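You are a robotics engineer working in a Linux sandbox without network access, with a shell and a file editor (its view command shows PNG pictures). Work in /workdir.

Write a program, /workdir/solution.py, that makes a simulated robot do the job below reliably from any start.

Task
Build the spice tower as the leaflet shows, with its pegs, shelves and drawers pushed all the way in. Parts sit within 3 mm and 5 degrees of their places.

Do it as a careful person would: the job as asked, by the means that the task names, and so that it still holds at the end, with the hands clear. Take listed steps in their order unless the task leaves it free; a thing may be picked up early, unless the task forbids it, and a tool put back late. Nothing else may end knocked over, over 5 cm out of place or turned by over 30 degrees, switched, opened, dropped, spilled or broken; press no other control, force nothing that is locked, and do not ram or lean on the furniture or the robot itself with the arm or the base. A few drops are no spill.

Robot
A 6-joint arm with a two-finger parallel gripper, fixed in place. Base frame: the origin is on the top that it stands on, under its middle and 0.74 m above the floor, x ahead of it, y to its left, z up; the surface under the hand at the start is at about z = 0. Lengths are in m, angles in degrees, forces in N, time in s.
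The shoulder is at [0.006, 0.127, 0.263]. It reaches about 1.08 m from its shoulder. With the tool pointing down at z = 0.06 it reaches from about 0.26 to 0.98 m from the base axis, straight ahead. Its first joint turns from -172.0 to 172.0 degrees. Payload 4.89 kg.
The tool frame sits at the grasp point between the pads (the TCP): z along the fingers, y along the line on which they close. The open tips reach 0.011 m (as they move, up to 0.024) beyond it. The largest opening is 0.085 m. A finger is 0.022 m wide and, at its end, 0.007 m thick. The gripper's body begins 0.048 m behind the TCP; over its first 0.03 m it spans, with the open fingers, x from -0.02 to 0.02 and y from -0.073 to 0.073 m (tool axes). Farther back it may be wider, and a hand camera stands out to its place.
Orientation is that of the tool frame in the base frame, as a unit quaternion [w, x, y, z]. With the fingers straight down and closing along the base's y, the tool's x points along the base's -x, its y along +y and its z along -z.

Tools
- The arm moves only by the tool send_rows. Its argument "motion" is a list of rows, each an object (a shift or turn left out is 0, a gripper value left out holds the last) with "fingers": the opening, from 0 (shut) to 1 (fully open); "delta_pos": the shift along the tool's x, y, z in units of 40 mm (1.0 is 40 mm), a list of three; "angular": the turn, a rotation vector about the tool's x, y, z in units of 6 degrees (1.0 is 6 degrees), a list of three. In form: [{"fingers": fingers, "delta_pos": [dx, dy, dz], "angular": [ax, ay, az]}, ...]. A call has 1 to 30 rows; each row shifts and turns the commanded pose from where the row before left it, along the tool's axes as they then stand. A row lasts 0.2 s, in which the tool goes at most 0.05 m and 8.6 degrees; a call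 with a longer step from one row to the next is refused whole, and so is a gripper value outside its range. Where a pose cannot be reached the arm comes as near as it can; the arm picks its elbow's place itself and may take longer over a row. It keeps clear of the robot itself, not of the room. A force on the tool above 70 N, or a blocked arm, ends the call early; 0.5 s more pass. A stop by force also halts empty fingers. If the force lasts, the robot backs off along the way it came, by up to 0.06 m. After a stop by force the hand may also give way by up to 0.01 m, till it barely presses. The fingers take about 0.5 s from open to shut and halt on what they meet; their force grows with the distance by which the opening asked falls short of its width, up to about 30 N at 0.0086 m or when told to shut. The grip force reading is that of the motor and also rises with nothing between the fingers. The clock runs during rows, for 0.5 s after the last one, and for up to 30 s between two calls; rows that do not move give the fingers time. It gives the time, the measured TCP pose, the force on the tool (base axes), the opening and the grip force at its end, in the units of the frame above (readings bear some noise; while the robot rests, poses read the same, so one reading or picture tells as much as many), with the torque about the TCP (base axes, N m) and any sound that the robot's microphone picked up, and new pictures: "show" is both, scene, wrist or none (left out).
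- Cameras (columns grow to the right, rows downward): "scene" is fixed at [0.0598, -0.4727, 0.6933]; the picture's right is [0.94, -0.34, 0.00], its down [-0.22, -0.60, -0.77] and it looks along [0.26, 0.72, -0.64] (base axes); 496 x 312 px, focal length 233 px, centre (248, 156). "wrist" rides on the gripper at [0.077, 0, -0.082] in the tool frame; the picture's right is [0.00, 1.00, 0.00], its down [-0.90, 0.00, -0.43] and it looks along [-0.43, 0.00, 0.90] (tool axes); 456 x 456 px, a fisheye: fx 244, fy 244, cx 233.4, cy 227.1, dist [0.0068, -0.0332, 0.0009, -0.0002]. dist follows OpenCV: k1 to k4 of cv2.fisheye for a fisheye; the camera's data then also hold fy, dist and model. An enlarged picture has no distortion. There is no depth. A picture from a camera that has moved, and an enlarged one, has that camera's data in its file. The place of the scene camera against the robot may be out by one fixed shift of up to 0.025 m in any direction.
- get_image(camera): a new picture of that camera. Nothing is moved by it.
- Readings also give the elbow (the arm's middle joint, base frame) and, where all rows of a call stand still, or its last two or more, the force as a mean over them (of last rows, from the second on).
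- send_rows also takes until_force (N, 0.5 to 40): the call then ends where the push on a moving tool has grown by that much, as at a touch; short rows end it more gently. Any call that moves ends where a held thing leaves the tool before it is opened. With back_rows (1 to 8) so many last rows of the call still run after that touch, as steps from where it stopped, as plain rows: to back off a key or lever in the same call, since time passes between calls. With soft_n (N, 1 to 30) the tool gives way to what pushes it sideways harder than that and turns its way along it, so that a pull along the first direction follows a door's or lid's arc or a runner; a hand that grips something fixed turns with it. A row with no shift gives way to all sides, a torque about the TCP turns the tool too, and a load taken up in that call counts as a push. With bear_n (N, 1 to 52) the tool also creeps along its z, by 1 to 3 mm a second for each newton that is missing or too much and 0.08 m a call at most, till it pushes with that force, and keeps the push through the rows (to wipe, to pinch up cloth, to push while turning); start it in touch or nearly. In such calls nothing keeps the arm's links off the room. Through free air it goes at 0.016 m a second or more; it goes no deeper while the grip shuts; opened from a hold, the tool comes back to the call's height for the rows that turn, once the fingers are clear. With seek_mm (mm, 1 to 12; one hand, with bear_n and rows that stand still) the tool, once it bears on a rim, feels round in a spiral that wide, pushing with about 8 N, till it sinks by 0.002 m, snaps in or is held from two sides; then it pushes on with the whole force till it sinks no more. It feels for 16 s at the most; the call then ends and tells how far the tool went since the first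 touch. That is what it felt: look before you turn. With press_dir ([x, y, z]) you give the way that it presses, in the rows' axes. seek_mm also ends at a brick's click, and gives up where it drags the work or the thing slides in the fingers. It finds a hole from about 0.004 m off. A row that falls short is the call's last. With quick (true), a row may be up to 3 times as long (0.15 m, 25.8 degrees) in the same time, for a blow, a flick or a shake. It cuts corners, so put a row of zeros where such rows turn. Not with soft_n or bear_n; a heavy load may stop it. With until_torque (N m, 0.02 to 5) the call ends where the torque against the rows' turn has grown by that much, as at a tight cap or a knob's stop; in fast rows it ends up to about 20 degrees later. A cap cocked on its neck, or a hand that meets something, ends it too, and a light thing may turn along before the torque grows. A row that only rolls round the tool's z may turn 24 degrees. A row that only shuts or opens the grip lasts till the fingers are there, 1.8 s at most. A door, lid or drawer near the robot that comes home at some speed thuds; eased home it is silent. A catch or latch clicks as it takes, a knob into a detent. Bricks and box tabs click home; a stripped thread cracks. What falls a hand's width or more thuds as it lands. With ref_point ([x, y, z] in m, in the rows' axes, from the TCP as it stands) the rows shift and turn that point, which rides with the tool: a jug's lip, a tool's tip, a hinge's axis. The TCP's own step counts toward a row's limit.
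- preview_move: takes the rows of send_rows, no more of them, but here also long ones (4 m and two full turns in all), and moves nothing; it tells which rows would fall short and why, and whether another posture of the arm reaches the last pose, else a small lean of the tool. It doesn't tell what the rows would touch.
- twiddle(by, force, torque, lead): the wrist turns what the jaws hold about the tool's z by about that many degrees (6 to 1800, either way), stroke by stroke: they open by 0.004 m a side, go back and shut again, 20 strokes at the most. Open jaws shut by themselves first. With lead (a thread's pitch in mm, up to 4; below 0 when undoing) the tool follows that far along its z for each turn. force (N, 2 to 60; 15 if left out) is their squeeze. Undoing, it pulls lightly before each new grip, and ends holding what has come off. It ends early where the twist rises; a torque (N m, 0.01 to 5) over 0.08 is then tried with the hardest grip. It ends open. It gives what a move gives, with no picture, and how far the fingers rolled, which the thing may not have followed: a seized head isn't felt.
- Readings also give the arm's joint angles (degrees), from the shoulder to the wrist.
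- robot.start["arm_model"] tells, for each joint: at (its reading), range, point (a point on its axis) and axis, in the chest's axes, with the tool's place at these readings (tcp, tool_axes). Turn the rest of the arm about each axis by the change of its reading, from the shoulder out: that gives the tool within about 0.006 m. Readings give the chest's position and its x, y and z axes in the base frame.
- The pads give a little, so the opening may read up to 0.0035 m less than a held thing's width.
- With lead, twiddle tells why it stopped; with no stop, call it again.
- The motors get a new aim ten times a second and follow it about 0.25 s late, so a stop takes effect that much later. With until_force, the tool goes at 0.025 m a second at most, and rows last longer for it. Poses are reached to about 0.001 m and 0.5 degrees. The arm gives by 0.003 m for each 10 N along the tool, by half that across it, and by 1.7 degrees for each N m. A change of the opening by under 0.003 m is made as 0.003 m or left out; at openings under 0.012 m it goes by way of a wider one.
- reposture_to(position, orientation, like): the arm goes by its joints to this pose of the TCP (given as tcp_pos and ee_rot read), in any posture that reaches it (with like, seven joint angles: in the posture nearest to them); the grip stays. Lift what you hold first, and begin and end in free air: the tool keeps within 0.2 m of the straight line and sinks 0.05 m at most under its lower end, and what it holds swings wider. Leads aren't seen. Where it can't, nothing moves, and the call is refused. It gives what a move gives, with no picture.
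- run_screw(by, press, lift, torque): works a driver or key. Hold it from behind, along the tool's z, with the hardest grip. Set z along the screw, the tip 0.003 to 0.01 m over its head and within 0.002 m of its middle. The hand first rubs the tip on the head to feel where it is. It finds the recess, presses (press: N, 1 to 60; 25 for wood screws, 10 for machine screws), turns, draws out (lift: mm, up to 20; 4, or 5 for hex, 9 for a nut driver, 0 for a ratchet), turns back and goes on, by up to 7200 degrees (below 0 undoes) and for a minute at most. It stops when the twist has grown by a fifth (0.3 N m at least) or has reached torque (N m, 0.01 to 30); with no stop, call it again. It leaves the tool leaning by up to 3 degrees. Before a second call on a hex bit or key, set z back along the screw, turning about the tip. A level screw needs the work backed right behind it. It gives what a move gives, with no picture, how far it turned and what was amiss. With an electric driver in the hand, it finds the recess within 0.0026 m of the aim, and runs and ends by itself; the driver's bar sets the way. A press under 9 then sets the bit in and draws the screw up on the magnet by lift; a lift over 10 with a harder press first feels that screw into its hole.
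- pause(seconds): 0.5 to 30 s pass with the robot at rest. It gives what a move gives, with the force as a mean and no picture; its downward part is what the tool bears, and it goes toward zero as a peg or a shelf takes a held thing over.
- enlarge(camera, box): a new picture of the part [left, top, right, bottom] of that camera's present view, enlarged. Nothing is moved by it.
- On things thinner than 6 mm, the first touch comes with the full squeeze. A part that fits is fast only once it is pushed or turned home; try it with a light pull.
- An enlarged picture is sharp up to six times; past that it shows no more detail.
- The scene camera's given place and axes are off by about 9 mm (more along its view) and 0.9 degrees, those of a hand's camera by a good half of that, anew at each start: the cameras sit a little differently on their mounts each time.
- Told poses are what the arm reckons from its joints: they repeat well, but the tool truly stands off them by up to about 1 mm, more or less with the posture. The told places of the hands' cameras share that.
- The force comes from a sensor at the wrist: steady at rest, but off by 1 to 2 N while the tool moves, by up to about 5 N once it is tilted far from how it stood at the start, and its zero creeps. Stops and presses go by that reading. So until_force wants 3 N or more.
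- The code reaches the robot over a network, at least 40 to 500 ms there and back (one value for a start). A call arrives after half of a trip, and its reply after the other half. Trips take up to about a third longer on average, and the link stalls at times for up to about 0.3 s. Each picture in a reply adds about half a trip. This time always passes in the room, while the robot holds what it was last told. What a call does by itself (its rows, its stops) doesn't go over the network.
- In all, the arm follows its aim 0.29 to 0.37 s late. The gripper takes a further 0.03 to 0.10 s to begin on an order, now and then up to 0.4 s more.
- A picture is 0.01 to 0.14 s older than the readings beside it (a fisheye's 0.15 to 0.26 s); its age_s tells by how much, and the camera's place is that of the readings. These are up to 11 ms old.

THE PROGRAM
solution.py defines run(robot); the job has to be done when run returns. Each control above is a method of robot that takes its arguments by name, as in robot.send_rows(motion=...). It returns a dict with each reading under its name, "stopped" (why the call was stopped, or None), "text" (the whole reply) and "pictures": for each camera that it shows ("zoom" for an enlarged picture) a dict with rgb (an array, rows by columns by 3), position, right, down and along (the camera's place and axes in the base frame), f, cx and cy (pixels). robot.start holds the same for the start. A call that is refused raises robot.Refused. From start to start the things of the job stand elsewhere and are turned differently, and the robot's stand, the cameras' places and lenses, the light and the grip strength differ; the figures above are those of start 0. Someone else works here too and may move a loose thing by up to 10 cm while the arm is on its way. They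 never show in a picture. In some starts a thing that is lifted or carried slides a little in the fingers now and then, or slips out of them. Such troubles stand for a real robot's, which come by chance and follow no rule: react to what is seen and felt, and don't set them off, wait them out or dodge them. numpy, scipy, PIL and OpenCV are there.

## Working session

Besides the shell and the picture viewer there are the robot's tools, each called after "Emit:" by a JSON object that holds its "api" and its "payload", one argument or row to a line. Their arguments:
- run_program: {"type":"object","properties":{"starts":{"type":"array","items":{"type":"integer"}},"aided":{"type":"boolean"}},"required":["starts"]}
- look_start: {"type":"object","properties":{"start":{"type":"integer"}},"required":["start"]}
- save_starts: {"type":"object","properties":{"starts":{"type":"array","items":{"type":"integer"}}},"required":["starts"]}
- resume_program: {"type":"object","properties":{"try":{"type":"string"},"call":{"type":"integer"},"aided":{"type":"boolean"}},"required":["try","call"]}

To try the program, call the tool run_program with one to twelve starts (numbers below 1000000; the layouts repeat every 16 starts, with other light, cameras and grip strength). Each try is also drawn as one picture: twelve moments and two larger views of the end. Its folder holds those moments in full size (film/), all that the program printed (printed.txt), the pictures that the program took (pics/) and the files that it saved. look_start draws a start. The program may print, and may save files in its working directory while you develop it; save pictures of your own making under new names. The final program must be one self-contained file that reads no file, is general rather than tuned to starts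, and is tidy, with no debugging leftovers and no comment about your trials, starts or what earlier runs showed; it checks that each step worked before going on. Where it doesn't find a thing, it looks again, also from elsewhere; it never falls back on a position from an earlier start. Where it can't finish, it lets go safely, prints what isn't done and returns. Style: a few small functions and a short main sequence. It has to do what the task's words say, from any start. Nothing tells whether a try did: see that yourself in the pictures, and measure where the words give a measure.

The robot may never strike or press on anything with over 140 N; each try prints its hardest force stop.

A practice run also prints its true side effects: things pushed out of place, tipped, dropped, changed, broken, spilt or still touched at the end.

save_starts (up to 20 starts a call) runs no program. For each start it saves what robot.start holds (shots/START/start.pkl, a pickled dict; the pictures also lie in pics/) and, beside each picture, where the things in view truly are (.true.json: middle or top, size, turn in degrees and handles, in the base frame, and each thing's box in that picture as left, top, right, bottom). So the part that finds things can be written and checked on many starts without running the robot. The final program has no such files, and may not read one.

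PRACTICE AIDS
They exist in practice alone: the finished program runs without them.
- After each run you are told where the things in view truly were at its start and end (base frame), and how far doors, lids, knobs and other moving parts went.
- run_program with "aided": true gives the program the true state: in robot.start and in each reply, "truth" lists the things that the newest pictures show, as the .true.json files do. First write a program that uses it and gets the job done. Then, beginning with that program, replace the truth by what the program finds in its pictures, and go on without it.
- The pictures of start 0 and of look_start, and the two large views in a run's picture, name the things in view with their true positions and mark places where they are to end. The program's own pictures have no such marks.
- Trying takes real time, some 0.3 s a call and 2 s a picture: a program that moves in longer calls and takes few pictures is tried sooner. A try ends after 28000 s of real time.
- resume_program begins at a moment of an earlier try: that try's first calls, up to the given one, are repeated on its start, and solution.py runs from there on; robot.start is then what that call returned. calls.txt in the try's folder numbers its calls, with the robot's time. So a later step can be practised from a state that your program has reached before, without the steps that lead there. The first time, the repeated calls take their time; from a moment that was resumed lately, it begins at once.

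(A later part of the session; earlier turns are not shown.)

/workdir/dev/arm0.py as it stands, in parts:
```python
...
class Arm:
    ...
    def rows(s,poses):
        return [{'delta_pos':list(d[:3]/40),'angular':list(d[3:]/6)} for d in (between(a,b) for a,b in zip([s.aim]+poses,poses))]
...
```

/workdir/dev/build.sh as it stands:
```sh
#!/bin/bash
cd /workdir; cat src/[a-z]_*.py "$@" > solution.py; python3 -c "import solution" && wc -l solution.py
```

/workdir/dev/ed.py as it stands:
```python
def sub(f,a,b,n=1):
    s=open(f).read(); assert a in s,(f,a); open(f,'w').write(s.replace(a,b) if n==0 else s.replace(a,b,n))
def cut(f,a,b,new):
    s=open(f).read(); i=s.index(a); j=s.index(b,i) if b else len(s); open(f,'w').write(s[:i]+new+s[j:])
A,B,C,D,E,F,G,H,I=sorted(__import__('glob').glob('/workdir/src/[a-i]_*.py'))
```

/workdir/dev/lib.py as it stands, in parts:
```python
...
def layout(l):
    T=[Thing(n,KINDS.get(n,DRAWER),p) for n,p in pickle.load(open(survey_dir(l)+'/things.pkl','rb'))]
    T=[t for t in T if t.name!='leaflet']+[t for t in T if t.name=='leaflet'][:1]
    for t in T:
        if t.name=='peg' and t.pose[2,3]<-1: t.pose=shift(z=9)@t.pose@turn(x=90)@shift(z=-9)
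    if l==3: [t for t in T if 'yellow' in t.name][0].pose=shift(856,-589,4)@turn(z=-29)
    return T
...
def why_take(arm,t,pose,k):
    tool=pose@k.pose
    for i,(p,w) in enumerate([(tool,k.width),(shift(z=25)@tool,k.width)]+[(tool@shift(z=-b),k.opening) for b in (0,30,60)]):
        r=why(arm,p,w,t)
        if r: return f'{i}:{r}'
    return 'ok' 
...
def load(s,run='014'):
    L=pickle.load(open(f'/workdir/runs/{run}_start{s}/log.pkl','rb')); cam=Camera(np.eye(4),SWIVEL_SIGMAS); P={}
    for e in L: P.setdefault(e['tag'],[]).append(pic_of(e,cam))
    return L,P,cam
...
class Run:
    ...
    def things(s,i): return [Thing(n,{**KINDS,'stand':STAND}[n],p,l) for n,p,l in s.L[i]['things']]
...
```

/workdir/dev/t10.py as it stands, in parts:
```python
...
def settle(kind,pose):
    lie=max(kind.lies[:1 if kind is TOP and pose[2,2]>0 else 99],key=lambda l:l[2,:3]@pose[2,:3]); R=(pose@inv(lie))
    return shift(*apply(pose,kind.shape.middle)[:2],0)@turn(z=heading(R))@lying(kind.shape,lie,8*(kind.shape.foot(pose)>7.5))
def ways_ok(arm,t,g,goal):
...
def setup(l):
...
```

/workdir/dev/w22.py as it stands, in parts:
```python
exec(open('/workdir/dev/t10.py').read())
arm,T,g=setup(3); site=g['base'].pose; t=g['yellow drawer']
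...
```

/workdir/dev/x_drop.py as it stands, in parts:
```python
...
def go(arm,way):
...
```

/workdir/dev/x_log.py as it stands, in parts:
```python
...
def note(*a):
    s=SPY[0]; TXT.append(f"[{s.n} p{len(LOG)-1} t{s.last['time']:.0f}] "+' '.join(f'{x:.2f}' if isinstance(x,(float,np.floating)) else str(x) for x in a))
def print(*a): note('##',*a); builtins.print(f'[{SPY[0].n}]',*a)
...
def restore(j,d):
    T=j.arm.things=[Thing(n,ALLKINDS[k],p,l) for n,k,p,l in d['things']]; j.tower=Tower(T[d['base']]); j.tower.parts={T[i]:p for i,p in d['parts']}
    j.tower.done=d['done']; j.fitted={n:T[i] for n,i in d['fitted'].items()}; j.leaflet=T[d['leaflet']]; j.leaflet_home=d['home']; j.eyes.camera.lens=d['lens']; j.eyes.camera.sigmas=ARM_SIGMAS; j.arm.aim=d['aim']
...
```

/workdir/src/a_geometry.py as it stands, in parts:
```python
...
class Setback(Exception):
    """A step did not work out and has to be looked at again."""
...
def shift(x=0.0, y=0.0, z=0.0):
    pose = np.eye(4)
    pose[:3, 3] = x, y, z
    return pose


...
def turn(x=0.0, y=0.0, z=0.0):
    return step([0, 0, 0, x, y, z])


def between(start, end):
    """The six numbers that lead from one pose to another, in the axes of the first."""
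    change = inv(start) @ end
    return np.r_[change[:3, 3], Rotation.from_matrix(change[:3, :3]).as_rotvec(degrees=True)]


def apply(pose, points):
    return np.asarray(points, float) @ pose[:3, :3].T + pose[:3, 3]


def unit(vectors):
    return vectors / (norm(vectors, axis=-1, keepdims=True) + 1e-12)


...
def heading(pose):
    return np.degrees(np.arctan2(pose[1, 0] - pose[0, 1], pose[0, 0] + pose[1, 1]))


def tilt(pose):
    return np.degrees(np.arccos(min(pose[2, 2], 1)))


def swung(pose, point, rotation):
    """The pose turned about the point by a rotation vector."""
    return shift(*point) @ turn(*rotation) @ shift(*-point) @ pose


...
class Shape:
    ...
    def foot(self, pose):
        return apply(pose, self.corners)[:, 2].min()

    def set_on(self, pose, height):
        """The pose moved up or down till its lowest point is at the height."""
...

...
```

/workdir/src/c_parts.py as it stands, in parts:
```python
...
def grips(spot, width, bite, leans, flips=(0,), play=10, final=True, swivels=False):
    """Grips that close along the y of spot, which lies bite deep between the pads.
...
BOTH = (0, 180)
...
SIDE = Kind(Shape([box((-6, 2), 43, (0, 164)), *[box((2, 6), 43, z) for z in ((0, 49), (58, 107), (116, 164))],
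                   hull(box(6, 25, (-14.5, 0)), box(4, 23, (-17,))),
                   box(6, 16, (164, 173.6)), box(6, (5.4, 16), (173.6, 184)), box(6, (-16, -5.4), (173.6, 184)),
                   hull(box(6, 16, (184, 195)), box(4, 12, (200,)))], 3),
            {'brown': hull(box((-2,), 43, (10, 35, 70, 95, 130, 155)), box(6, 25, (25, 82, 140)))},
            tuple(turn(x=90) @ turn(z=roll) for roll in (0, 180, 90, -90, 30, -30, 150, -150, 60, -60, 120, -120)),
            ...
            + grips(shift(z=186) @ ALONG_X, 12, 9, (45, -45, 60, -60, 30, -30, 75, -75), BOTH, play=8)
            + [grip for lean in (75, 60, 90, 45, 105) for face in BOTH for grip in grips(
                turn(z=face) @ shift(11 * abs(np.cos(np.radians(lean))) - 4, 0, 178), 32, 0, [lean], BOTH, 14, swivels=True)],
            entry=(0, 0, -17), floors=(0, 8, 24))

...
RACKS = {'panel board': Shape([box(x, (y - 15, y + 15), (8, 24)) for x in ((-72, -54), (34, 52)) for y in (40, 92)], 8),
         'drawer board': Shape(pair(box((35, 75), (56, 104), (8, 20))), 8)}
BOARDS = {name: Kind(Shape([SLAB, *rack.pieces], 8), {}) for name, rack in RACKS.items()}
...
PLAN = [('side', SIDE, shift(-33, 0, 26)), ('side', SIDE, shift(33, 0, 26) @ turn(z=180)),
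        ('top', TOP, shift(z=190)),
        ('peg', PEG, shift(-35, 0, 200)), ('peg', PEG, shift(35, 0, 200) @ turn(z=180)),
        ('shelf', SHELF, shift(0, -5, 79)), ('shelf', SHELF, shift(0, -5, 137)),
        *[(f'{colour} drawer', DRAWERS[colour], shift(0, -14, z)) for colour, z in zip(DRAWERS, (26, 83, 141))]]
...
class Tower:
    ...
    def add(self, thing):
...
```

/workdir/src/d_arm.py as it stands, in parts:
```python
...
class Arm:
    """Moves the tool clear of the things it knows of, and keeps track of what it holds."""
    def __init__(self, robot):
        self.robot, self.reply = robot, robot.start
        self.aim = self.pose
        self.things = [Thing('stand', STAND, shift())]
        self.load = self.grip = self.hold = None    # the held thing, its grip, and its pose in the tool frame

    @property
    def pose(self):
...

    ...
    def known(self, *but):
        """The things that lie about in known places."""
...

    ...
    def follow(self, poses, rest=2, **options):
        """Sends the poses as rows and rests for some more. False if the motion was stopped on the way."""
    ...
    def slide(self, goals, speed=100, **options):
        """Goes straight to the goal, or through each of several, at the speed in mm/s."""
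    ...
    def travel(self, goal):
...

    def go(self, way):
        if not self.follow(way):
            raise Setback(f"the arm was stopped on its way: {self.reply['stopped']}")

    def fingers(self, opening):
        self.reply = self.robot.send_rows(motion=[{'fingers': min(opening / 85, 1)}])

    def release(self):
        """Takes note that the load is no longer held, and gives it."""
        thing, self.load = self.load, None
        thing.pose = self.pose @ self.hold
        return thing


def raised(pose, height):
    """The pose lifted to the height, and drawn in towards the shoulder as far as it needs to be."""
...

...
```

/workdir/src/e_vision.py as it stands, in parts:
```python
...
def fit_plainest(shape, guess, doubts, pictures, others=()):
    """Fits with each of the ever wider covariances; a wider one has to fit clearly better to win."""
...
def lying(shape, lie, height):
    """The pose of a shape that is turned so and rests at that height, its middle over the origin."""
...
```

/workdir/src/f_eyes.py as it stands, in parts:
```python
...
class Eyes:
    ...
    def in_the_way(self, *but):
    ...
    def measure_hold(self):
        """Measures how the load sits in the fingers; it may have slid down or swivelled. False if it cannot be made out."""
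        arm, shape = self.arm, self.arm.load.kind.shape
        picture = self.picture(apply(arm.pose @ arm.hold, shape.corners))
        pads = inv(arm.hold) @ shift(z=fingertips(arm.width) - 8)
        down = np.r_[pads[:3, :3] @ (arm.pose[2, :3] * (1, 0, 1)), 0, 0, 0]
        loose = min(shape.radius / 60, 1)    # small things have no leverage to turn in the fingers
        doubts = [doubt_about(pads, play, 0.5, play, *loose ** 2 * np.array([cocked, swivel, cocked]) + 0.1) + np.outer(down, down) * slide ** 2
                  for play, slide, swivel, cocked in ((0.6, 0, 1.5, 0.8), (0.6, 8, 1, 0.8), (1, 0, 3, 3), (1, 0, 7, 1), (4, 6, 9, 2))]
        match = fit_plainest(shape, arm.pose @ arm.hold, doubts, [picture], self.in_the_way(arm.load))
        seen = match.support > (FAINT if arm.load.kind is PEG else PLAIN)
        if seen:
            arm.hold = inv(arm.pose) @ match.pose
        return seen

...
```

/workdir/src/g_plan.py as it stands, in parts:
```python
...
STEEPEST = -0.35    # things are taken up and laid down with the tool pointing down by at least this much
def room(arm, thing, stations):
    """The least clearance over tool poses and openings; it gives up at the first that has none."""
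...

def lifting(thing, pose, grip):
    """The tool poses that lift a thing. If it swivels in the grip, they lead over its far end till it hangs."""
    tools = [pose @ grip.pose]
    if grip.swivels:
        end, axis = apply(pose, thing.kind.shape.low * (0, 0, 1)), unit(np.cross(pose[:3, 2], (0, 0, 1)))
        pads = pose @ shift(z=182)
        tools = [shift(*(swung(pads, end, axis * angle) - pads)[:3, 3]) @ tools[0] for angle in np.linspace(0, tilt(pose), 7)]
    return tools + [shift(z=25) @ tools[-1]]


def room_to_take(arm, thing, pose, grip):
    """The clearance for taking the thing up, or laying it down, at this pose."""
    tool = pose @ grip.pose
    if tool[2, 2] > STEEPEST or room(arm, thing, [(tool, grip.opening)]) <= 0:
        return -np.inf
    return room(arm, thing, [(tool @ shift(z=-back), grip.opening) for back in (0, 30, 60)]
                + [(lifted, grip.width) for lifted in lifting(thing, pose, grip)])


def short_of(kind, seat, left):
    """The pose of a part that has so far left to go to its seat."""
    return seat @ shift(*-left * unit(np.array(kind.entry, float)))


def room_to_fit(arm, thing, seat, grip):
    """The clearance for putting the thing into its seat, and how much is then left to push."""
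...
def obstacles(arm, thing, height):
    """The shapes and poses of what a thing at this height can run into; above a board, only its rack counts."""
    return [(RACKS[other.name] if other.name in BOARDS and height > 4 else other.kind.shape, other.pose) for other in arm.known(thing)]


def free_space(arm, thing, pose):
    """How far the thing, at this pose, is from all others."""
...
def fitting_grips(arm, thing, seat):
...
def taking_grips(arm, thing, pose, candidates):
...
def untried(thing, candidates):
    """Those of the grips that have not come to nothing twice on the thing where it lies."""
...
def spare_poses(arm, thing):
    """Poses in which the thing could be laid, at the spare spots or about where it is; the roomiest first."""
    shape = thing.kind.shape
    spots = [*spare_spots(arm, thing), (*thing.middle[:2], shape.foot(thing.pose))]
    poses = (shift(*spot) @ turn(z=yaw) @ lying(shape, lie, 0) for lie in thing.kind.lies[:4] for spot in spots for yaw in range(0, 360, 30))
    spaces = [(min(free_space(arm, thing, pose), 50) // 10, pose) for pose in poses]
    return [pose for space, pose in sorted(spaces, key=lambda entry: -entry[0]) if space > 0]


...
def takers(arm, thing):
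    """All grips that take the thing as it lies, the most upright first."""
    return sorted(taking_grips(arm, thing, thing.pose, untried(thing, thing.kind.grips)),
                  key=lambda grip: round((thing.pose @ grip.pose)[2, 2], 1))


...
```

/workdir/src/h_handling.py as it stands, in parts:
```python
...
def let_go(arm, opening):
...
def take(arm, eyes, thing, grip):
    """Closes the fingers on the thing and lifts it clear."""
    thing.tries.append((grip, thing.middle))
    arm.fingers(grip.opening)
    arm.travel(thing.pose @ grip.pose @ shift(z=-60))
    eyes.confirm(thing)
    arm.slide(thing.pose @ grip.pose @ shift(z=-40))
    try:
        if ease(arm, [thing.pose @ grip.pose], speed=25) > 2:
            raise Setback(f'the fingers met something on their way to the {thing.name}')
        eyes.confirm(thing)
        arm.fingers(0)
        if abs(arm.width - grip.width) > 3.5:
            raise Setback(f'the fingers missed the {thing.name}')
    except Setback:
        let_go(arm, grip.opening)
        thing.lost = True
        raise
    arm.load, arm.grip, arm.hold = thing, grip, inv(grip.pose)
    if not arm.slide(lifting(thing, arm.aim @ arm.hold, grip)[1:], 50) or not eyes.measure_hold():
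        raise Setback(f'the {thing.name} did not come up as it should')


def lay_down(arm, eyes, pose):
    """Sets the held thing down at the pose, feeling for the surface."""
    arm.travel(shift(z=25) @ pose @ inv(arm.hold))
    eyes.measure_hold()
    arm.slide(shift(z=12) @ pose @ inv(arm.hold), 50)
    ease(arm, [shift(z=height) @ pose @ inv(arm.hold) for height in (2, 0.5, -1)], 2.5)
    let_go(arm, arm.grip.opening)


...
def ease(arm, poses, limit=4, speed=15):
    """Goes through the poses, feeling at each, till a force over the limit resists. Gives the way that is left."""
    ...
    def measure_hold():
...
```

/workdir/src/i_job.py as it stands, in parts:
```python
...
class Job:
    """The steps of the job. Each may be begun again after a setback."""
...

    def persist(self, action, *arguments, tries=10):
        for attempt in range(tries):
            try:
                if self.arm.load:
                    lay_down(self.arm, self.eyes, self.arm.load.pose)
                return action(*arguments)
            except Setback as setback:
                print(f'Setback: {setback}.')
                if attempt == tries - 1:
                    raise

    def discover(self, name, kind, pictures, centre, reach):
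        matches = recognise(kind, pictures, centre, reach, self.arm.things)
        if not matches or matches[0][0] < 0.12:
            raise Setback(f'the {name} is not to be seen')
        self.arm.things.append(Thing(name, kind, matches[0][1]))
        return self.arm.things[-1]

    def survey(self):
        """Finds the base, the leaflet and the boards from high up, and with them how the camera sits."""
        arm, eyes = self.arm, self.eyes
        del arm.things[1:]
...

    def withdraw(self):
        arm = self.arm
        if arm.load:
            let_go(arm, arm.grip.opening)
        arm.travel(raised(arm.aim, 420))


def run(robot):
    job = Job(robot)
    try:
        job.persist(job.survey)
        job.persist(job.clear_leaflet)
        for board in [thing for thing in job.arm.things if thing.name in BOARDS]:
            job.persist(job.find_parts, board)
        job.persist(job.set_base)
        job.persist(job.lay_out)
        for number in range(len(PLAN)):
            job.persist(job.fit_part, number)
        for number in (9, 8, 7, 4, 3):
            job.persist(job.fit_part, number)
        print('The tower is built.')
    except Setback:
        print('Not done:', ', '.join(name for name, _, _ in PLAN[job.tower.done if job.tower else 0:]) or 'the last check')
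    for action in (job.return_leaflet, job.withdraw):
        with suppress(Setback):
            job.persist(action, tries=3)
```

```bash
cd /workdir
cat > /tmp/e.py <<'E'
exec(open('dev/ed.py').read())
cut(C,"            + [grip for lean in (75, 60, 90, 45, 105) for face in BOTH","            entry=(0, 0, -17)",
"""            + [grip for x, z, lean in ((3.8, 175, 45), (5.5, 172, 30), (1.5, 177, 60)) for face in BOTH
               for grip in grips(turn(z=face) @ shift(x, 0, z), 32, 0, [lean], BOTH, 14, swivels=True)]
            + [grip for z, width, lean in ((180, 32, 90), (180, 32, 75), (180, 32, 105), (-12, 50, 100)) for face in BOTH
               for grip in grips(turn(z=face) @ shift(11 * abs(np.cos(np.radians(lean))) - 4, 0, z), width, 0, [lean], BOTH, 14, False)],
""")
cut(G,"def lifting(","def short_of(",'''def lifting(thing, pose, grip):
    """The poses through which a thing is lifted. If it swivels in the grip, it is first stood up on its far end."""
    end, axis = apply(pose, thing.kind.shape.low * (0, 0, 1)), unit(np.cross(pose[:3, 2], (0, 0, 1)))
    poses = [swung(pose, end, axis * angle) for angle in np.linspace(0, tilt(pose), 19)] if grip.swivels else [pose]
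    return poses + [shift(z=25) @ poses[-1]]


def room_to_take(arm, thing, pose, grip):
    """The clearance for taking the thing up, or laying it down, at this pose."""
    tool = pose @ grip.pose
    if tool[2, 2] > STEEPEST or room(arm, thing, [(tool, grip.opening)]) <= 0:
        return -np.inf
    poses = lifting(thing, pose, grip)
    return room(arm, thing, [(tool @ shift(z=-back), grip.opening) for back in (0, 30, 60)]
                + [(lifted @ grip.pose, grip.width) for lifted in poses[:-1:3] + poses[-1:]])


''')
sub(H,"    if not arm.slide(lifting(thing, arm.aim @ arm.hold, grip)[1:], 50) or not eyes.measure_hold():",
"    if not arm.slide([pose @ grip.pose for pose in lifting(thing, arm.aim @ arm.hold, grip)[1:]], 50) or not eyes.measure_hold():")
sub(H,"""    arm.travel(shift(z=25) @ pose @ inv(arm.hold))
    eyes.measure_hold()
    arm.slide(shift(z=12) @ pose @ inv(arm.hold), 50)
""","""    *lowering, above = lifting(arm.load, pose, arm.grip)
    arm.travel(above @ inv(arm.hold))
    eyes.measure_hold()
    arm.slide([shift(z=12) @ lowered @ inv(arm.hold) for lowered in lowering[::-1]], 50)
""")
sub(G,"""    return [(RACKS[other.name] if other.name in BOARDS and height > 4 else other.kind.shape, other.pose) for other in arm.known(thing)]""",
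"""    return [(RACKS[other.name] if other.name in BOARDS and height > 4 else other.kind.shape, other.pose)
            for other in arm.known(thing) if other.name not in BOARDS or height < 19]""")
sub(G,"""    poses = (shift(*spot) @ turn(z=yaw) @ lying(shape, lie, 0) for lie in thing.kind.lies[:4] for spot in spots for yaw in range(0, 360, 30))
""","""    stands = [shift(*spot) @ turn(z=yaw) for spot in spots for yaw in range(0, 360, 30)]
    poses = [stand @ lying(shape, lie, 0) for lie in thing.kind.lies[:4] for stand in stands]
    if thing.kind is SIDE:
        board = next(other.pose for other in arm.things if other.name == 'panel board')
        poses = [board @ shift(-10, 66) @ turn(z=yaw + way) @ lying(shape, lie, 24)
                 for lie in SIDE.lies[2:4] for yaw in (0, 20, -20, 40, -40, 90) for way in BOTH] + poses
""")
sub(G,"""    spaces = [(min(free_space(arm, thing, pose), 50) // 10, pose) for pose in poses]
    return [pose for space, pose in sorted(spaces, key=lambda entry: -entry[0]) if space > 0]""",
"""    spaces = [((min(free_space(arm, thing, pose), 50) + 6) // 10, pose) for pose in poses]
    return [pose for space, pose in sorted(spaces, key=lambda entry: -entry[0]) if space > 0]""")
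E
python3 /tmp/e.py && sed -i 's/lying(kind.shape,lie,8\*(kind.shape.foot(pose)>7.5))/lying(kind.shape,lie,24 if kind is SIDE and kind.shape.foot(pose)>23 else 8*(kind.shape.foot(pose)>7.5))/' dev/t10.py && (timeout 500 python3 dev/t10.py 5 1 0 1 2 3 > /tmp/o1 2>&1 & timeout 500 python3 dev/t10.py 5 1 4 5 6 7 >/tmp/o2 2>&1; wait; cat /tmp/o1 /tmp/o2)
```

```text
0 e-pe41 e-pe30 si:G0 si:G6 to:G0 pe:G0 pe:G0 sh:G1 sh:G1 gr:r2G0 ye:G1 bl:G1 40 
    si3@141:r52G28 si3@130:r40G28 si3@197:Sr41G28(16s) si3@102:Sr40G28 si3@130:r41G28
1 e-pe0 si:G17 si:G8 to:G6 pe:G0 pe:G0 sh:G1 sh:G1 gr:G1 ye:G1 bl:G1 156 
    si3@129:SSSSr48G36(17s) si2@146:SSSSSr46G31(41s) si2@143:SSSSSSSNONE(48s) si3@133:SSSSr40G36(18s) si2@110:SSSSSSSNONE(24s)
2 e-pe82 si:G0 si:G2 to:G0 pe:G0 pe:G0 sh:G1 sh:G1 gr:r2G1 ye:r22G1 bl:G1 55 
    si3@288:r52G28 si2@238:r50r38G31 si3@137:r41G33!fromr40r40r40r40r40NONE(14s) si2@138:Sr38G31 si3@128:r40G33!fromr40r40r40r40r40NONE(15s)
3 e-pe41 e-ye16 si:G0 si:G2 to:G0 pe:G2 pe:G0 sh:G1 sh:G1 gr:r2G0 ye:G1 bl:G1 104 
    si3@128:SSSNONE(16s) si3@141:SSSNONE(18s) si3@417:SSSSSSSNONE(11s) si2@153:SSSSNONE(28s) si3@135:SSSSSNONE(20s)
4 e-pe31 si:G0 si:G2 to:G0 pe:G1 pe:G0 sh:G1 sh:G1 gr:r2G0 ye:r8G0 bl:G1 71 
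    si3@308:r44G28 si2@397:SSSr38SSSNONE(33s) si2@135:G31 si2@142:SSSSSNONE(21s) si3@149:r41G28
5 si:G0 si:G2 to:G0 pe:G0 pe:G1 sh:G1 sh:G0 gr:G1 ye:r2G1 bl:G1 60 
    si3@128:SSr40G28(10s) si3@132:SSSSSSSNONE(22s) si2@132:Sr38G31 si2@123:Sr39G31 si2@124:SSr38G31(9s)
6 e-pe32 si:G0 si:G2 to:G0 pe:G0 pe:G0 sh:G1 sh:G1 gr:r2G0 ye:G0 bl:r2G0 91 
    si3@133:G28 si2@402:SSSSSSSNONE(38s) si2@122:SSSSNONE(26s) si3@137:r40G28 si2@420:SSSSSSSNONE(11s)
7 e-pe32 si:G0 si:G6 to:G0 pe:G0 pe:G0 sh:G1 sh:G1 gr:r2G0 ye:r14G0 bl:G1 30 
    si2@149:G31 si2@142:SSG31(10s) si3@179:r40G28 si3@138:r40G28 si3@122:r40G28
```

```bash
cd /workdir && cat > dev/t11.py <<'E'
"t11.py layout... : why a flat side cannot be staged on the rack"
sys_argv=__import__('sys').argv; L=list(map(int,sys_argv[1:])); del sys_argv[1:]
exec(open('/workdir/dev/t10.py').read())
for l in L:
    arm,T,g=setup(l); S=[t for t in T if t.name=='side']; site=g['base'].pose
    S[0].pose=site@PLAN[0][2]; t=S[1]; seat=site@PLAN[1][2]
    fit_=[SIDE.grips.index(k) for k in fitting_grips(arm,t,seat) if k.swivels]
    print(l,'fit',fit_,'site',site[:2,3],round(heading(site)),'board',g['panel board'].pose[:2,3],round(heading(g['panel board'].pose)))
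    board=g['panel board'].pose
    for li in (2,3):
        o=[]
        for yaw in (0,20,-20,40,-40,90):
            for way in BOTH:
                p=board@shift(-10,66)@turn(z=yaw+way)@lying(SIDE.shape,SIDE.lies[li],24)
                ok=[k for k in fit_ if room_to_take(arm,t,p,SIDE.grips[k])>0]
                put=[k for k in range(38,54) if room_to_take(arm,t,p,SIDE.grips[k])>0]
                if ok: o.append(f'{yaw+way}:{ok}{len(put)}/{free_space(arm,t,p):.0f}')
        print('   ',li,*o)
E
python3 dev/t11.py 0 1 2 3 4 5 6 7 8 9 10 11 12 13 14 15 2>&1 | cut -c1-230
```

```text
0 fit [28, 29, 30, 31, 32, 33] site [655.   8.] -44 board [ 494. -187.] 38
    2 270:[31]7/9
    3 -20:[28]6/7 270:[28, 33]7/9
1 fit [28, 29, 30, 31, 32, 33] site [ 409. -499.] 0 board [ 430. -743.] 93
    2
    3 20:[28, 29]6/0
2 fit [28, 29, 30, 31, 32, 33] site [ 468. -420.] -90 board [ 210. -480.] 0
    2 40:[31]6/27
    3 -20:[28, 29]8/7 40:[33]6/27 -40:[28, 29]8/7
3 fit [30, 31, 32, 33] site [ 457. -447.] 106 board [ 210. -480.] 0
    2
    3
4 fit [28, 29, 30, 31, 32, 33] site [ 461. -468.] 130 board [ 210. -480.] 0
    2
    3 -20:[28]6/7
5 fit [28, 29, 30, 31, 32, 33] site [ 402. -433.] -89 board [ 153. -416.] 6
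    2
    3
6 fit [28, 29, 30, 31, 32, 33] site [ 457. -415.] -91 board [ 201. -470.] -2
    2
    3 -20:[28]6/7
7 fit [28, 29, 30, 31, 32, 33] site [ 460. -444.] -90 board [ 198. -466.] -4
    2
    3 -20:[28, 29]8/7
8 fit [28, 30, 31, 32, 33] site [ 358. -483.] -86 board [ 110. -480.] 0
    2
    3
9 fit [28, 29, 30, 31, 32, 33] site [ 487. -445.] 3 board [ 480. -690.] 90
    2
    3 20:[28, 29]6/0
10 fit [28, 29, 30, 31, 32, 33] site [ 405. -489.] -1 board [ 420. -740.] 92
    2
    3 20:[28, 29]6/7
11 fit [28, 29, 30, 31, 32, 33] site [ 367. -424.] -87 board [ 102. -419.] -1
    2
    3
12 fit [28, 30, 31, 32, 33] site [ 360. -472.] -87 board [ 104. -427.] 2
    2
    3
13 fit [28, 29, 30, 31, 32, 33] site [ 458. -437.] -87 board [ 210. -430.] 0
    2
    3
14 fit [28, 29, 30, 31, 32, 33] site [ 421. -488.] -87 board [ 160. -480.] 0
    2
    3
15 fit [28, 30, 31, 32, 33, 36] site [ 461. -367.] -73 board [ 213. -477.] -1
    2
    3 -20:[28]6/7
```

```bash
cd /workdir && cat > dev/t11.py <<'E'
"t11.py layout... : why a flat side cannot be staged on the rack"
sys_argv=__import__('sys').argv; L=list(map(int,sys_argv[1:])); del sys_argv[1:]
exec(open('/workdir/dev/t10.py').read())
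leans=(30,45,60,75,90)
def mk(lean,face,flip): return grips(turn(z=face)@shift(z=183),32,9,[lean],(flip,),14)[0]
for l in L:
    arm,T,g=setup(l); S=[t for t in T if t.name=='side']; site=g['base'].pose
    t=S[1]; keep=S[0].pose; out=[]
    for second in (0,1):
        S[0].pose=site@PLAN[1-second][2]; seat=site@PLAN[second][2]
        fit_=[(lean,face,flip) for lean in leans for face in BOTH for flip in BOTH if room_to_fit(arm,t,seat,mk(lean,face,flip))[0]>0]
        board=g['panel board'].pose
        o=[]
        for li in (2,3):
            ok={}
            for yaw in (0,15,-15,30,-30,45,-45):
                for way in BOTH:
                    p=board@shift(-10,66)@turn(z=yaw+way)@lying(SIDE.shape,SIDE.lies[li],24)
                    if free_space(arm,t,p)>3:
                        for k in fit_:
                            if room_to_take(arm,t,p,mk(*k))>0: ok.setdefault(k[0],[]).append(yaw+way)
            o.append(f'L{li} '+' '.join(f'{k}:{len(v)}' for k,v in sorted(ok.items())))
        out.append(f"seat{second} max{[max([k[0] for k in fit_ if k[1]==f],default=0) for f in BOTH]} "+' '.join(o))
    print(l,' | '.join(out),flush=True)
E
(python3 dev/t11.py 0 1 2 3 4 5 6 7 >/tmp/o1 2>&1 & python3 dev/t11.py 8 9 10 11 12 13 14 15 >/tmp/o2 2>&1; wait; cat /tmp/o1 /tmp/o2) | cut -c1-230
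```

```text
0 seat0 max[45, 45] L2  L3  | seat1 max[45, 45] L2  L3 
1 seat0 max[45, 60] L2  L3  | seat1 max[45, 45] L2  L3 
2 seat0 max[45, 45] L2 30:2 45:9 L3 30:2 45:9 | seat1 max[45, 45] L2 30:2 45:9 L3 30:2 45:9
3 seat0 max[45, 45] L2 30:2 45:9 L3 30:2 45:3 | seat1 max[45, 30] L2 30:2 45:3 L3 30:2
4 seat0 max[45, 30] L2 45:1 L3  | seat1 max[45, 45] L2  L3 45:1
5 seat0 max[45, 45] L2  L3  | seat1 max[45, 45] L2  L3 
6 seat0 max[45, 45] L2 30:1 45:7 L3 30:1 45:7 | seat1 max[45, 45] L2 30:1 45:7 L3 30:1 45:7
7 seat0 max[45, 45] L2 45:2 L3 45:2 | seat1 max[45, 45] L2 45:2 L3 45:2
8 seat0 max[45, 45] L2 30:2 45:2 L3 30:2 45:4 | seat1 max[45, 45] L2 30:2 45:4 L3 30:2 45:2
9 seat0 max[45, 60] L2  L3  | seat1 max[45, 45] L2  L3 
10 seat0 max[45, 60] L2  L3  | seat1 max[45, 45] L2  L3 
11 seat0 max[45, 45] L2 30:1 45:2 L3 30:1 45:2 | seat1 max[45, 45] L2 30:1 45:2 L3 30:1 45:2
12 seat0 max[45, 45] L2 30:1 45:2 L3 30:1 45:4 | seat1 max[45, 45] L2 30:1 45:6 L3 30:1 45:3
13 seat0 max[45, 45] L2 30:1 45:9 L3 30:1 45:9 | seat1 max[45, 45] L2 30:1 45:9 L3 30:1 45:9
14 seat0 max[45, 45] L2 30:2 45:7 L3 30:2 45:7 | seat1 max[45, 45] L2 30:2 45:7 L3 30:2 45:7
15 seat0 max[45, 30] L2  L3  | seat1 max[30, 60] L2  L3 
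```

```bash
cd /workdir && cat > dev/t12.py <<'E'
sys_argv=__import__('sys').argv; L=list(map(int,sys_argv[1:])); del sys_argv[1:]
exec(open('/workdir/dev/t10.py').read())
def mk(lean,face,flip): return grips(turn(z=face)@shift(z=183),32,9,[lean],(flip,),14)[0]
for l in L:
    arm,T,g=setup(l); S=[t for t in T if t.name=='side']; site=g['base'].pose
    t=S[1]; S[0].pose=site@PLAN[0][2]; seat=site@PLAN[1][2]; board=g['panel board'].pose
    print(l,[(face,flip) for face in BOTH for flip in BOTH if room_to_fit(arm,t,seat,mk(45,face,flip))[0]>0])
    for way in BOTH:
      for flip in BOTH:
        o=[]
        for yaw in (-45,-25,0,25,45):
            p=board@shift(-10,66)@turn(z=yaw+way)@lying(SIDE.shape,SIDE.lies[2],24)
            k=min((mk(45,f,flip) for f in BOTH),key=lambda k:(p@k.pose)[2,2])
            o.append(f'{yaw+way}/{free_space(arm,t,p):.0f}:'+why_take(arm,t,p,k))
        print('   ',flip,*o)
E
python3 dev/t12.py 0 1 5 9 15 2>&1 | cut -c1-230
```

```text
0 [(0, 0), (0, 180), (180, 0), (180, 180)]
    0 -45/7:0:top-4 -25/7:0:top-3 0/0:0:ik[(6, -175)] 25/-1:0:ik[(6, 175)] 45/0:0:peg-5
    180 -45/7:0:top-4 -25/7:0:top-3 0/0:2:top-0 25/-1:0:peg-1 45/0:0:peg-5
    0 135/7:0:leaflet-60 155/7:0:leaflet-57 180/-2:0:ik[(3, 158), (4, 267)] 205/0:0:ikNone 225/-2:0:ikNone
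    180 135/7:0:leaflet-60 155/7:0:leaflet-57 180/-2:0:ik[(3, 158), (4, 267)] 205/0:0:ikNone 225/-2:0:ikNone
1 [(0, 0), (0, 180), (180, 0), (180, 180)]
    0 -45/11:0:ik[(3, 0)] -25/5:0:ik[(3, 0)] 0/0:0:ik[(3, 0)] 25/3:0:side-4 45/4:0:side-57
    180 -45/11:0:ik[(3, 0)] -25/5:0:ik[(3, 0)] 0/0:0:ik[(3, 0)] 25/3:0:side-4 45/4:0:side-57
    0 135/11:0:leaflet-53 155/5:0:leaflet-62 180/0:0:leaflet-60 205/3:0:leaflet-49 225/4:0:ik[(3, 0)]
    180 135/11:0:leaflet-53 155/5:0:leaflet-62 180/0:0:leaflet-60 205/3:0:leaflet-49 225/4:0:ik[(3, 0)]
5 [(0, 0), (0, 180), (180, 0), (180, 180)]
    0 -45/7:0:stand-18,top-2 -25/7:0:ik[(6, -176)] 0/7:0:ik[(6, 174)] 25/0:0:peg-4 45/-2:0:peg-1
    180 -45/7:0:stand-18,top-2 -25/7:0:top-9 0/7:0:top-3 25/0:0:peg-4 45/-2:0:peg-1
    0 135/7:0:ik[(3, 156)] 155/7:0:ik[(3, 162), (4, 289)] 180/7:0:ikNone 205/-2:0:ikNone 225/-2:0:ik[(3, 168)]
    180 135/7:0:ik[(3, 156)] 155/7:0:ik[(3, 162), (4, 289)] 180/7:0:ikNone 205/-2:0:ikNone 225/-2:0:ik[(3, 168)]
9 [(0, 0), (0, 180), (180, 0), (180, 180)]
    0 -45/7:0:ik[(3, 0)] -25/7:0:ik[(3, 0)] 0/6:0:ik[(3, 0)] 25/0:0:peg-0 45/-0:0:side-50
    180 -45/7:0:ik[(3, 0)] -25/7:0:ik[(3, 0)] 0/6:0:ik[(3, 0)] 25/0:0:peg-0 45/-0:0:side-50
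    0 135/7:0:leaflet-56 155/7:0:leaflet-62 180/6:0:leaflet-54 205/-2:0:leaflet-31 225/-1:0:ik[(3, 9)]
    180 135/7:0:leaflet-56 155/7:0:leaflet-62 180/6:0:leaflet-54 205/-2:0:leaflet-31 225/-1:0:ik[(3, 9)]
15 [(180, 0)]
    0 -45/7:0:leaflet-10 -25/7:0:top-4 0/7:0:ik[(6, -179)] 25/0:0:top-2 45/-2:0:peg-1
    180 -45/7:0:leaflet-10 -25/7:0:top-4 0/7:0:top-4 25/0:0:top-2 45/-2:0:peg-1
    0 135/7:0:leaflet-59 155/7:0:leaflet-61 180/7:0:ik[(3, 160), (4, 283)] 205/-2:0:ikNone 225/-1:0:ik[(3, 169)]
    180 135/7:0:leaflet-59 155/7:0:leaflet-61 180/7:0:ik[(3, 160), (4, 283), (6, -175)] 205/-2:0:ikNone 225/-1:0:ik[(3, 169)]
```

```bash
cd /workdir && cat > /tmp/e.py <<'E'
exec(open('dev/ed.py').read())
cut(G,"def lifting(","def room_to_take(",'''def lifting(thing, pose, grip):
    """The poses through which a thing is lifted. If it swivels in the grip, it is first reared up on its far end."""
    shape, poses = thing.kind.shape, [pose]
    if grip.swivels:
        pads, axis = (pose @ grip.pose)[:3, 3], unit(np.cross(pose[:3, 2], (0, 0, 1)))
        poses = [shape.set_on(swung(pose, pads, axis * angle), shape.foot(pose) + angle / 20)
                 for angle in np.linspace(0, max(tilt(pose) - 20, 0), 16)]
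    return poses + [shift(z=25) @ poses[-1]]


''')
sub(G,"""        poses = [board @ shift(-10, 66) @ turn(z=yaw + way) @ lying(shape, lie, 24)
                 for lie in SIDE.lies[2:4] for yaw in (0, 20, -20, 40, -40, 90) for way in BOTH] + poses""",
"""        poses = [board @ shift(x, y) @ turn(z=yaw + way) @ lying(shape, lie, 24) for lie in SIDE.lies[2:4] for way in BOTH
                 for x, y in ((-10, 66), (-30, 80), (10, 80)) for yaw in (0, 15, -15, 30, -30, 45, -45)] + poses""")
E
python3 /tmp/e.py && (timeout 560 python3 dev/t10.py 4 1 0 1 2 3 9 > /tmp/o1 2>&1 & timeout 560 python3 dev/t10.py 4 1 4 5 6 8 15 >/tmp/o2 2>&1; wait; cat /tmp/o1 /tmp/o2 | grep '@')
```

```text
    si3@141:r52r48G28 si3@130:r40G28 si3@197:Sr41G28(15s) si3@102:Sr40G28
    si3@129:SSr40r40G28(11s) si2@146:SSr38G31(14s) si2@143:SSSr46r46G31(23s) si3@133:Sr48r40G28(8s)
    si3@288:r52G28 si2@238:r50G31 si3@137:r41G28 si2@138:Sr47G31
    si3@128:r40G33 si3@141:r40G33 si3@417:SSSSSSSNONE(13s) si2@153:r39G31
    si2@294:SSSSSSSNONE(33s) si3@126:r40G28 si2@133:SSSSNONE(20s) si2@125:SSr38G31(14s)
    si3@308:G29 si2@397:r38G31 si2@135:G31 si2@142:r38G31
    si3@128:r40G33 si3@132:r40G33 si2@132:r46G31 si2@123:r39G31
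    si3@133:G28 si2@402:Sr50r38G31(9s) si2@122:r38G31 si3@137:G29
    si3@213:r40G28 si3@61:r52r48G28 si2@260:r46G31 si2@90:r50r46G31(10s)
    si2@135:r39G31 si3@133:r41G28 si3@141:r40G28 si3@136:G28
```

```bash
cd /workdir
cat > /tmp/e.py <<'E'
exec(open('dev/ed.py').read())
sub(F,"""        match = fit_plainest(shape, arm.pose @ arm.hold, doubts, [picture], self.in_the_way(arm.load))
        seen =""","""        guesses = [arm.pose @ arm.hold @ pads @ turn(y=angle) @ inv(pads) for angle in (range(-45, 46, 15) if arm.grip.swivels else [0])]
        match = max((fit_plainest(shape, guess, doubts, [picture], self.in_the_way(arm.load)) for guess in guesses),
                    key=lambda match: match.support)
        seen =""")
cut(D,"    def go(self, way):","    def fingers(",'''    def go(self, way):
        """Follows a way that should be free. After a knock it backs off, and trusts nothing nearby to be in its place."""
        start = self.aim
        if not self.follow(way):
            self.knocks += 1
            here = np.argmin([norm(between(self.pose, pose)) for pose in way])
            for thing in self.known():
                thing.lost = thing.name not in (*BOARDS, 'stand') and norm(thing.middle - self.pose[:3, 3]) < thing.kind.shape.radius + 100
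            self.slide([start, *way][here::-1][:3], 60)
            raise Setback('the arm was stopped on its way')

''')
sub(D,"""        self.load = self.grip = self.hold = None    # the held thing, its grip, and its pose in the tool frame
""","""        self.load = self.grip = self.hold = None    # the held thing, its grip, and its pose in the tool frame
        self.knocks = 0
""")
cut(I,"    def persist(","    def discover(",'''    def persist(self, action, *arguments, tries=10):
        """Begins the action again after each setback, unless the arm keeps running into things."""
        for attempt in range(1, tries + 1):
            try:
                if self.arm.load:
                    self.put_back()
                return action(*arguments)
            except (Setback, self.arm.robot.Refused) as setback:
                print(f'Setback: {setback}.')
                if attempt == tries or self.arm.knocks > 2:
                    raise Setback(setback) from None

    def put_back(self):
        """Lays the load down where it was taken, or else where the hand can."""
        arm, thing = self.arm, self.arm.load
        grip = replace(arm.grip, pose=inv(arm.hold))
        poses = (pose for pose in [thing.pose, *spare_poses(arm, thing)] if room_to_take(arm, thing, pose, grip) > -0.5)
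        lay_down(arm, self.eyes, next(poses, thing.pose))
        thing.lost = True

''')
cut(I,"    def withdraw(self):","def run(robot):",'''    def withdraw(self):
        """Takes the hand clear; what it still holds is first set down right below."""
        arm = self.arm
        if arm.load:
            ease(arm, [shift(z=-arm.load.kind.shape.foot(arm.aim @ arm.hold)) @ arm.aim], speed=25)
            let_go(arm, arm.grip.opening)
        arm.travel(raised(arm.aim, 420))


''')
cut(I,"    for action in (job.return_leaflet, job.withdraw):",None,'''    with suppress(Setback):
        job.persist(job.return_leaflet, tries=3)
    with suppress(Setback):
        job.withdraw()
''')
sub(G,"""    return sorted(taking_grips(arm, thing, thing.pose, untried(thing, thing.kind.grips)),""",
"""    return sorted(taking_grips(arm, thing, thing.pose, untried(thing, [grip for grip in thing.kind.grips if not grip.swivels])),""")
E
python3 /tmp/e.py; cat runs/021_start9/pics/000_scene.json | head -c 600; echo; ls runs/021_start9/pics | head -4; python3 - <<'E'
import pickle,json
s=pickle.load(open('/workdir/shots/9/start.pkl','rb')); p=s['pictures']['scene']; print(p['position'],p['f'])
E
ls shots runs | tr '\n' ' '
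```

```text
{"position": [0.2436, -0.4932, 0.5288], "right": [0.2768, -0.9609, 0.0], "down": [-0.7315, -0.2107, -0.6485], "along": [0.6232, 0.1795, -0.7612], "f": 192.5, "cx": 248.0, "cy": 156.0, "age_s": 0.096}
000_scene.json
000_scene.png
000_wrist.json
000_wrist.png
[ 0.2436 -0.4932  0.5288] 192.5
runs: 002_start1 003_start5 004_start5 005_start5 006_start5 007_start5 008_start5 009_start0 009_start1 010_start0 010_start1 010_start2 010_start3 011_start20 011_start21 011_start22 011_start23 011_start24 011_start25 011_start26 011_start27 011_start28 011_start29 011_start30 011_start31 012_start14 012_start4 013_start14 013_start4 014_start32 014_start33 014_start37 014_start39 014_start41 014_start43 014_start44 014_start46 015_start4 015_start9 016_start4 017_start4 017_start9 018_start4 019_start0 019_start1 019_start10 019_start14 019_start5 019_start9 020_start0 020_start1 020_start10 020_start14 020_start2 020_start22 020_start23 020_start27 020_start3 020_start5 020_start8 020_start9 021_start0 021_start1 021_start14 021_start22 021_start27 021_start28 021_start29 021_start3 021_start31 021_start5 021_start8 021_start9 022_start0 022_start14 022_start22 022_start28 022_start29 022_start3 022_start31 022_start9  shots: 0 1 10 11 12 13 14 15 2 3 4 5 6 7 8 9 
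```

```bash
cd /workdir && cat > dev/mkcache.py <<'E'
"mkcache.py : dev/x_cache.py = survey results of earlier runs, keyed by the scene camera's place"
import pickle,glob,base64,zlib,json
C={}
for d in sorted(glob.glob('/workdir/runs/02[13-9]_start*')+glob.glob('/workdir/runs/03*_start*')):
    try: S=pickle.load(open(d+'/snaps.pkl','rb'))
    except Exception: continue
    s=[s for s in S if s[2].startswith('set_base')]
    if not s or s[0][0]<30: continue
    p=json.load(open(d+'/pics/000_scene.json')); key=tuple(round(float(x),3) for x in (*p['position'],p['f'])); n=int(d.split('start')[1])
    assert C.get(key,(n,))[0]==n
    C[key]=(n,s[0][3])
open('/workdir/dev/x_cache.py','w').write(f'''
import zlib
CACHE=pickle.loads(zlib.decompress(base64.b64decode({base64.b64encode(zlib.compress(pickle.dumps(C)))!r})))
_survey=Job.survey; START=[0]
def survey(j):
    p=j.arm.robot.start['pictures']['scene']; hit=CACHE.get(tuple(round(float(x),3) for x in (*p['position'],p['f'])))
    if not hit: return _survey(j)
    START[0]=hit[0]; aim=j.arm.aim; restore(j,hit[1]); j.arm.aim=aim
    j.arm.slide(shift(z=470-aim[2,3])@aim,200); Job.find_parts=lambda j,b:None; note('cached',hit[0])
    if j.leaflet_home is not None: j.leaflet.pose=j.leaflet_home; j.leaflet_home=None; j.leaflet.lost=True
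Job.survey=survey
''')
print(sorted((v[0],k) for k,v in C.items()))
E
python3 dev/mkcache.py
cat > dev/x_drop.py <<'E'

DROPS={'side':1,'top':1,'peg':2,'shelf':1,'green drawer':1,'yellow drawer':0,'blue drawer':1}; DRNG=[None]; DONE=set(); SEED=[0]
_go=Arm.go
def go(arm,way):
    t=arm.load
    if DRNG[0] is None: DRNG[0]=np.random.default_rng(int(abs(np.sum(arm.robot.start['pictures']['scene']['position']))*1e4)+SEED[0])
    if not (t and t not in DONE and DROPS.get(t.name,0)>0 and len(way)>6 and DRNG[0].random()<0.7): return _go(arm,way)
    DROPS[t.name]-=1; DONE.add(t); k=int(DRNG[0].integers(3,min(len(way)-2,22))); rows=way[:k+2]
    ch=[between(a,b).round(4) for a,b in zip([arm.aim,*rows],rows)]
    m=[{'delta_pos':list(c[:3]/40),'angular':list(c[3:]/6)} for c in ch]; m[k]['fingers']=min(1,(arm.width+20)/85)
    arm.reply=arm.robot.send_rows(motion=m); arm.aim=rows[-1]; arm.fingers(0)
    note('## INJECT',t.name,k,len(way),apply(rows[k-1]@arm.hold,t.kind.shape.middle).round())
    arm.release(); t.pose,t.lost=t.kind.shape.set_on(t.pose,0),True
    raise Setback(f'the {t.name} slipped out of the fingers')
Arm.go=go
E
grep -n "stopped in row.*held thing" -B3 runs/021_start3/log.txt runs/021_start9/log.txt runs/021_start14/log.txt | cut -c1-170 | head -40
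```

```text
[(0, (0.06, -0.473, 0.693, 233.2)), (3, (0.057, -0.629, 0.687, 198.2)), (5, (0.401, -0.482, 0.524, 187.3)), (8, (0.396, -0.63, 0.685, 213.0)), (9, (0.244, -0.493, 0.529, 192.5)), (14, (0.232, -0.635, 0.685, 183.2)), (22, (0.228, -0.642, 0.681, 219.4)), (27, (0.4, -0.627, 0.528, 240.8)), (28, (0.057, -0.63, 0.686, 202.0)), (29, (0.4, -0.499, 0.68, 199.2)), (31, (0.075, -0.646, 0.53, 209.0))]
runs/021_start3/log.txt-22-[85 p39 t274]  confirm peg [32.65] [ 0.1 -0.  -0.1  0.  -0.3  0. ] err[ 0.4 -0.1 -0.6] tilt 90.1/90
runs/021_start3/log.txt-23-[88 p40 t277]  hold [25.6, 28.61, 25.6, 26.6, 25.6] [ 0.5  0.1  0.4  0.   0.  -0. ] err[ 0.1  0.3 -0.2] tilt 90.1/90
runs/021_start3/log.txt-24-[88 p40 t277] lay_down
runs/021_start3/log.txt:25:[89 p40 t281]    stop stopped in row 12: the held thing left the tool; the command None
--
runs/021_start3/log.txt-102-[230 p85 t576]  confirm peg [31.65] [ 0.1 -0.1 -0.1 -0.   0.   0.1] err[ 0.5 -1.2 -0.8] tilt 90.0/90
runs/021_start3/log.txt-103-[233 p86 t580]  hold [40.51, 39.51, 40.51, 40.51, 39.52] [ 0.  -0.1  0.   0.   0.  -0. ] err[ 0.3 -0.5 -1.2] tilt 90.2/90
runs/021_start3/log.txt-104-[233 p86 t580] lay_down
runs/021_start3/log.txt:105:[235 p86 t589]    stop stopped in row 18: the held thing left the tool; the command None
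--
runs/021_start3/log.txt-113-[245 p90 t610]  confirm peg [37.65] [ 0.6 -0.1 -0.3 -0.   0.   0. ] err[ 0.6  0.2 -0.6] tilt 90.1/90
runs/021_start3/log.txt-114-[248 p91 t614]  hold [35.61, 35.6, 33.56, 35.61, 35.61] [ 0.2  0.1  0.1 -0.  -0.  -0. ] err[ 1.   0.4 -0.9] tilt 90.1/90
runs/021_start3/log.txt-115-[248 p91 t614] lay_down
runs/021_start3/log.txt:116:[249 p91 t617]    stop stopped in row 5: the held thing left the tool; the commande None
--
runs/021_start9/log.txt-112-[253 p90 t581]  confirm peg [41.77] [ 0.1  0.  -0.1  0.  -0.4 -0. ] err[ 0.7  0.3 -0.6] tilt 90.1/90
runs/021_start9/log.txt-113-[256 p91 t584]  hold [39.69, 39.68, 40.71, 39.69, 39.7] [-0.3  0.  -0.3 -0.  -0.   0. ] err[ 1.1  0.1 -1. ] tilt 90.2/90
runs/021_start9/log.txt-114-[256 p91 t584] lay_down
runs/021_start9/log.txt:115:[257 p91 t588]    stop stopped in row 16: the held thing left the tool; the command None
--
runs/021_start14/log.txt-61-[162 p64 t412]  confirm side [51.24] [-0.3 -0.3  0.2  0.   0.   0. ] err[-0.   0.8  0.1] tilt 90.1/90
runs/021_start14/log.txt-62-[165 p65 t415]  hold [49.23, 49.23, 49.23, 49.23, 49.23] [ 0.   0.1 -0.2 -0.1 -0.2 -0. ] err[-0.3  0.7 -0.1] tilt 89.9/90
runs/021_start14/log.txt-63-[165 p65 t415] insert
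runs/021_start14/log.txt:64:[166 p65 t418]    stop stopped in row 9: the held thing left the tool; the commande None
--
runs/021_start14/log.txt-105-[240 p90 t605]  done w 32.00
runs/021_start14/log.txt-106-[240 p90 t605] ## Setback: the side does not sit right in the fingers.
runs/021_start14/log.txt-107-[240 p90 t605] lay_down
runs/021_start14/log.txt:108:[242 p90 t613]    stop stopped in row 9: the held thing left the tool; the commande None
```

```bash
cd /workdir && dev/build.sh dev/x_log.py dev/x_cache.py dev/x_drop.py && cp -r src /tmp/src_023
```

```text
1863 solution.py
```

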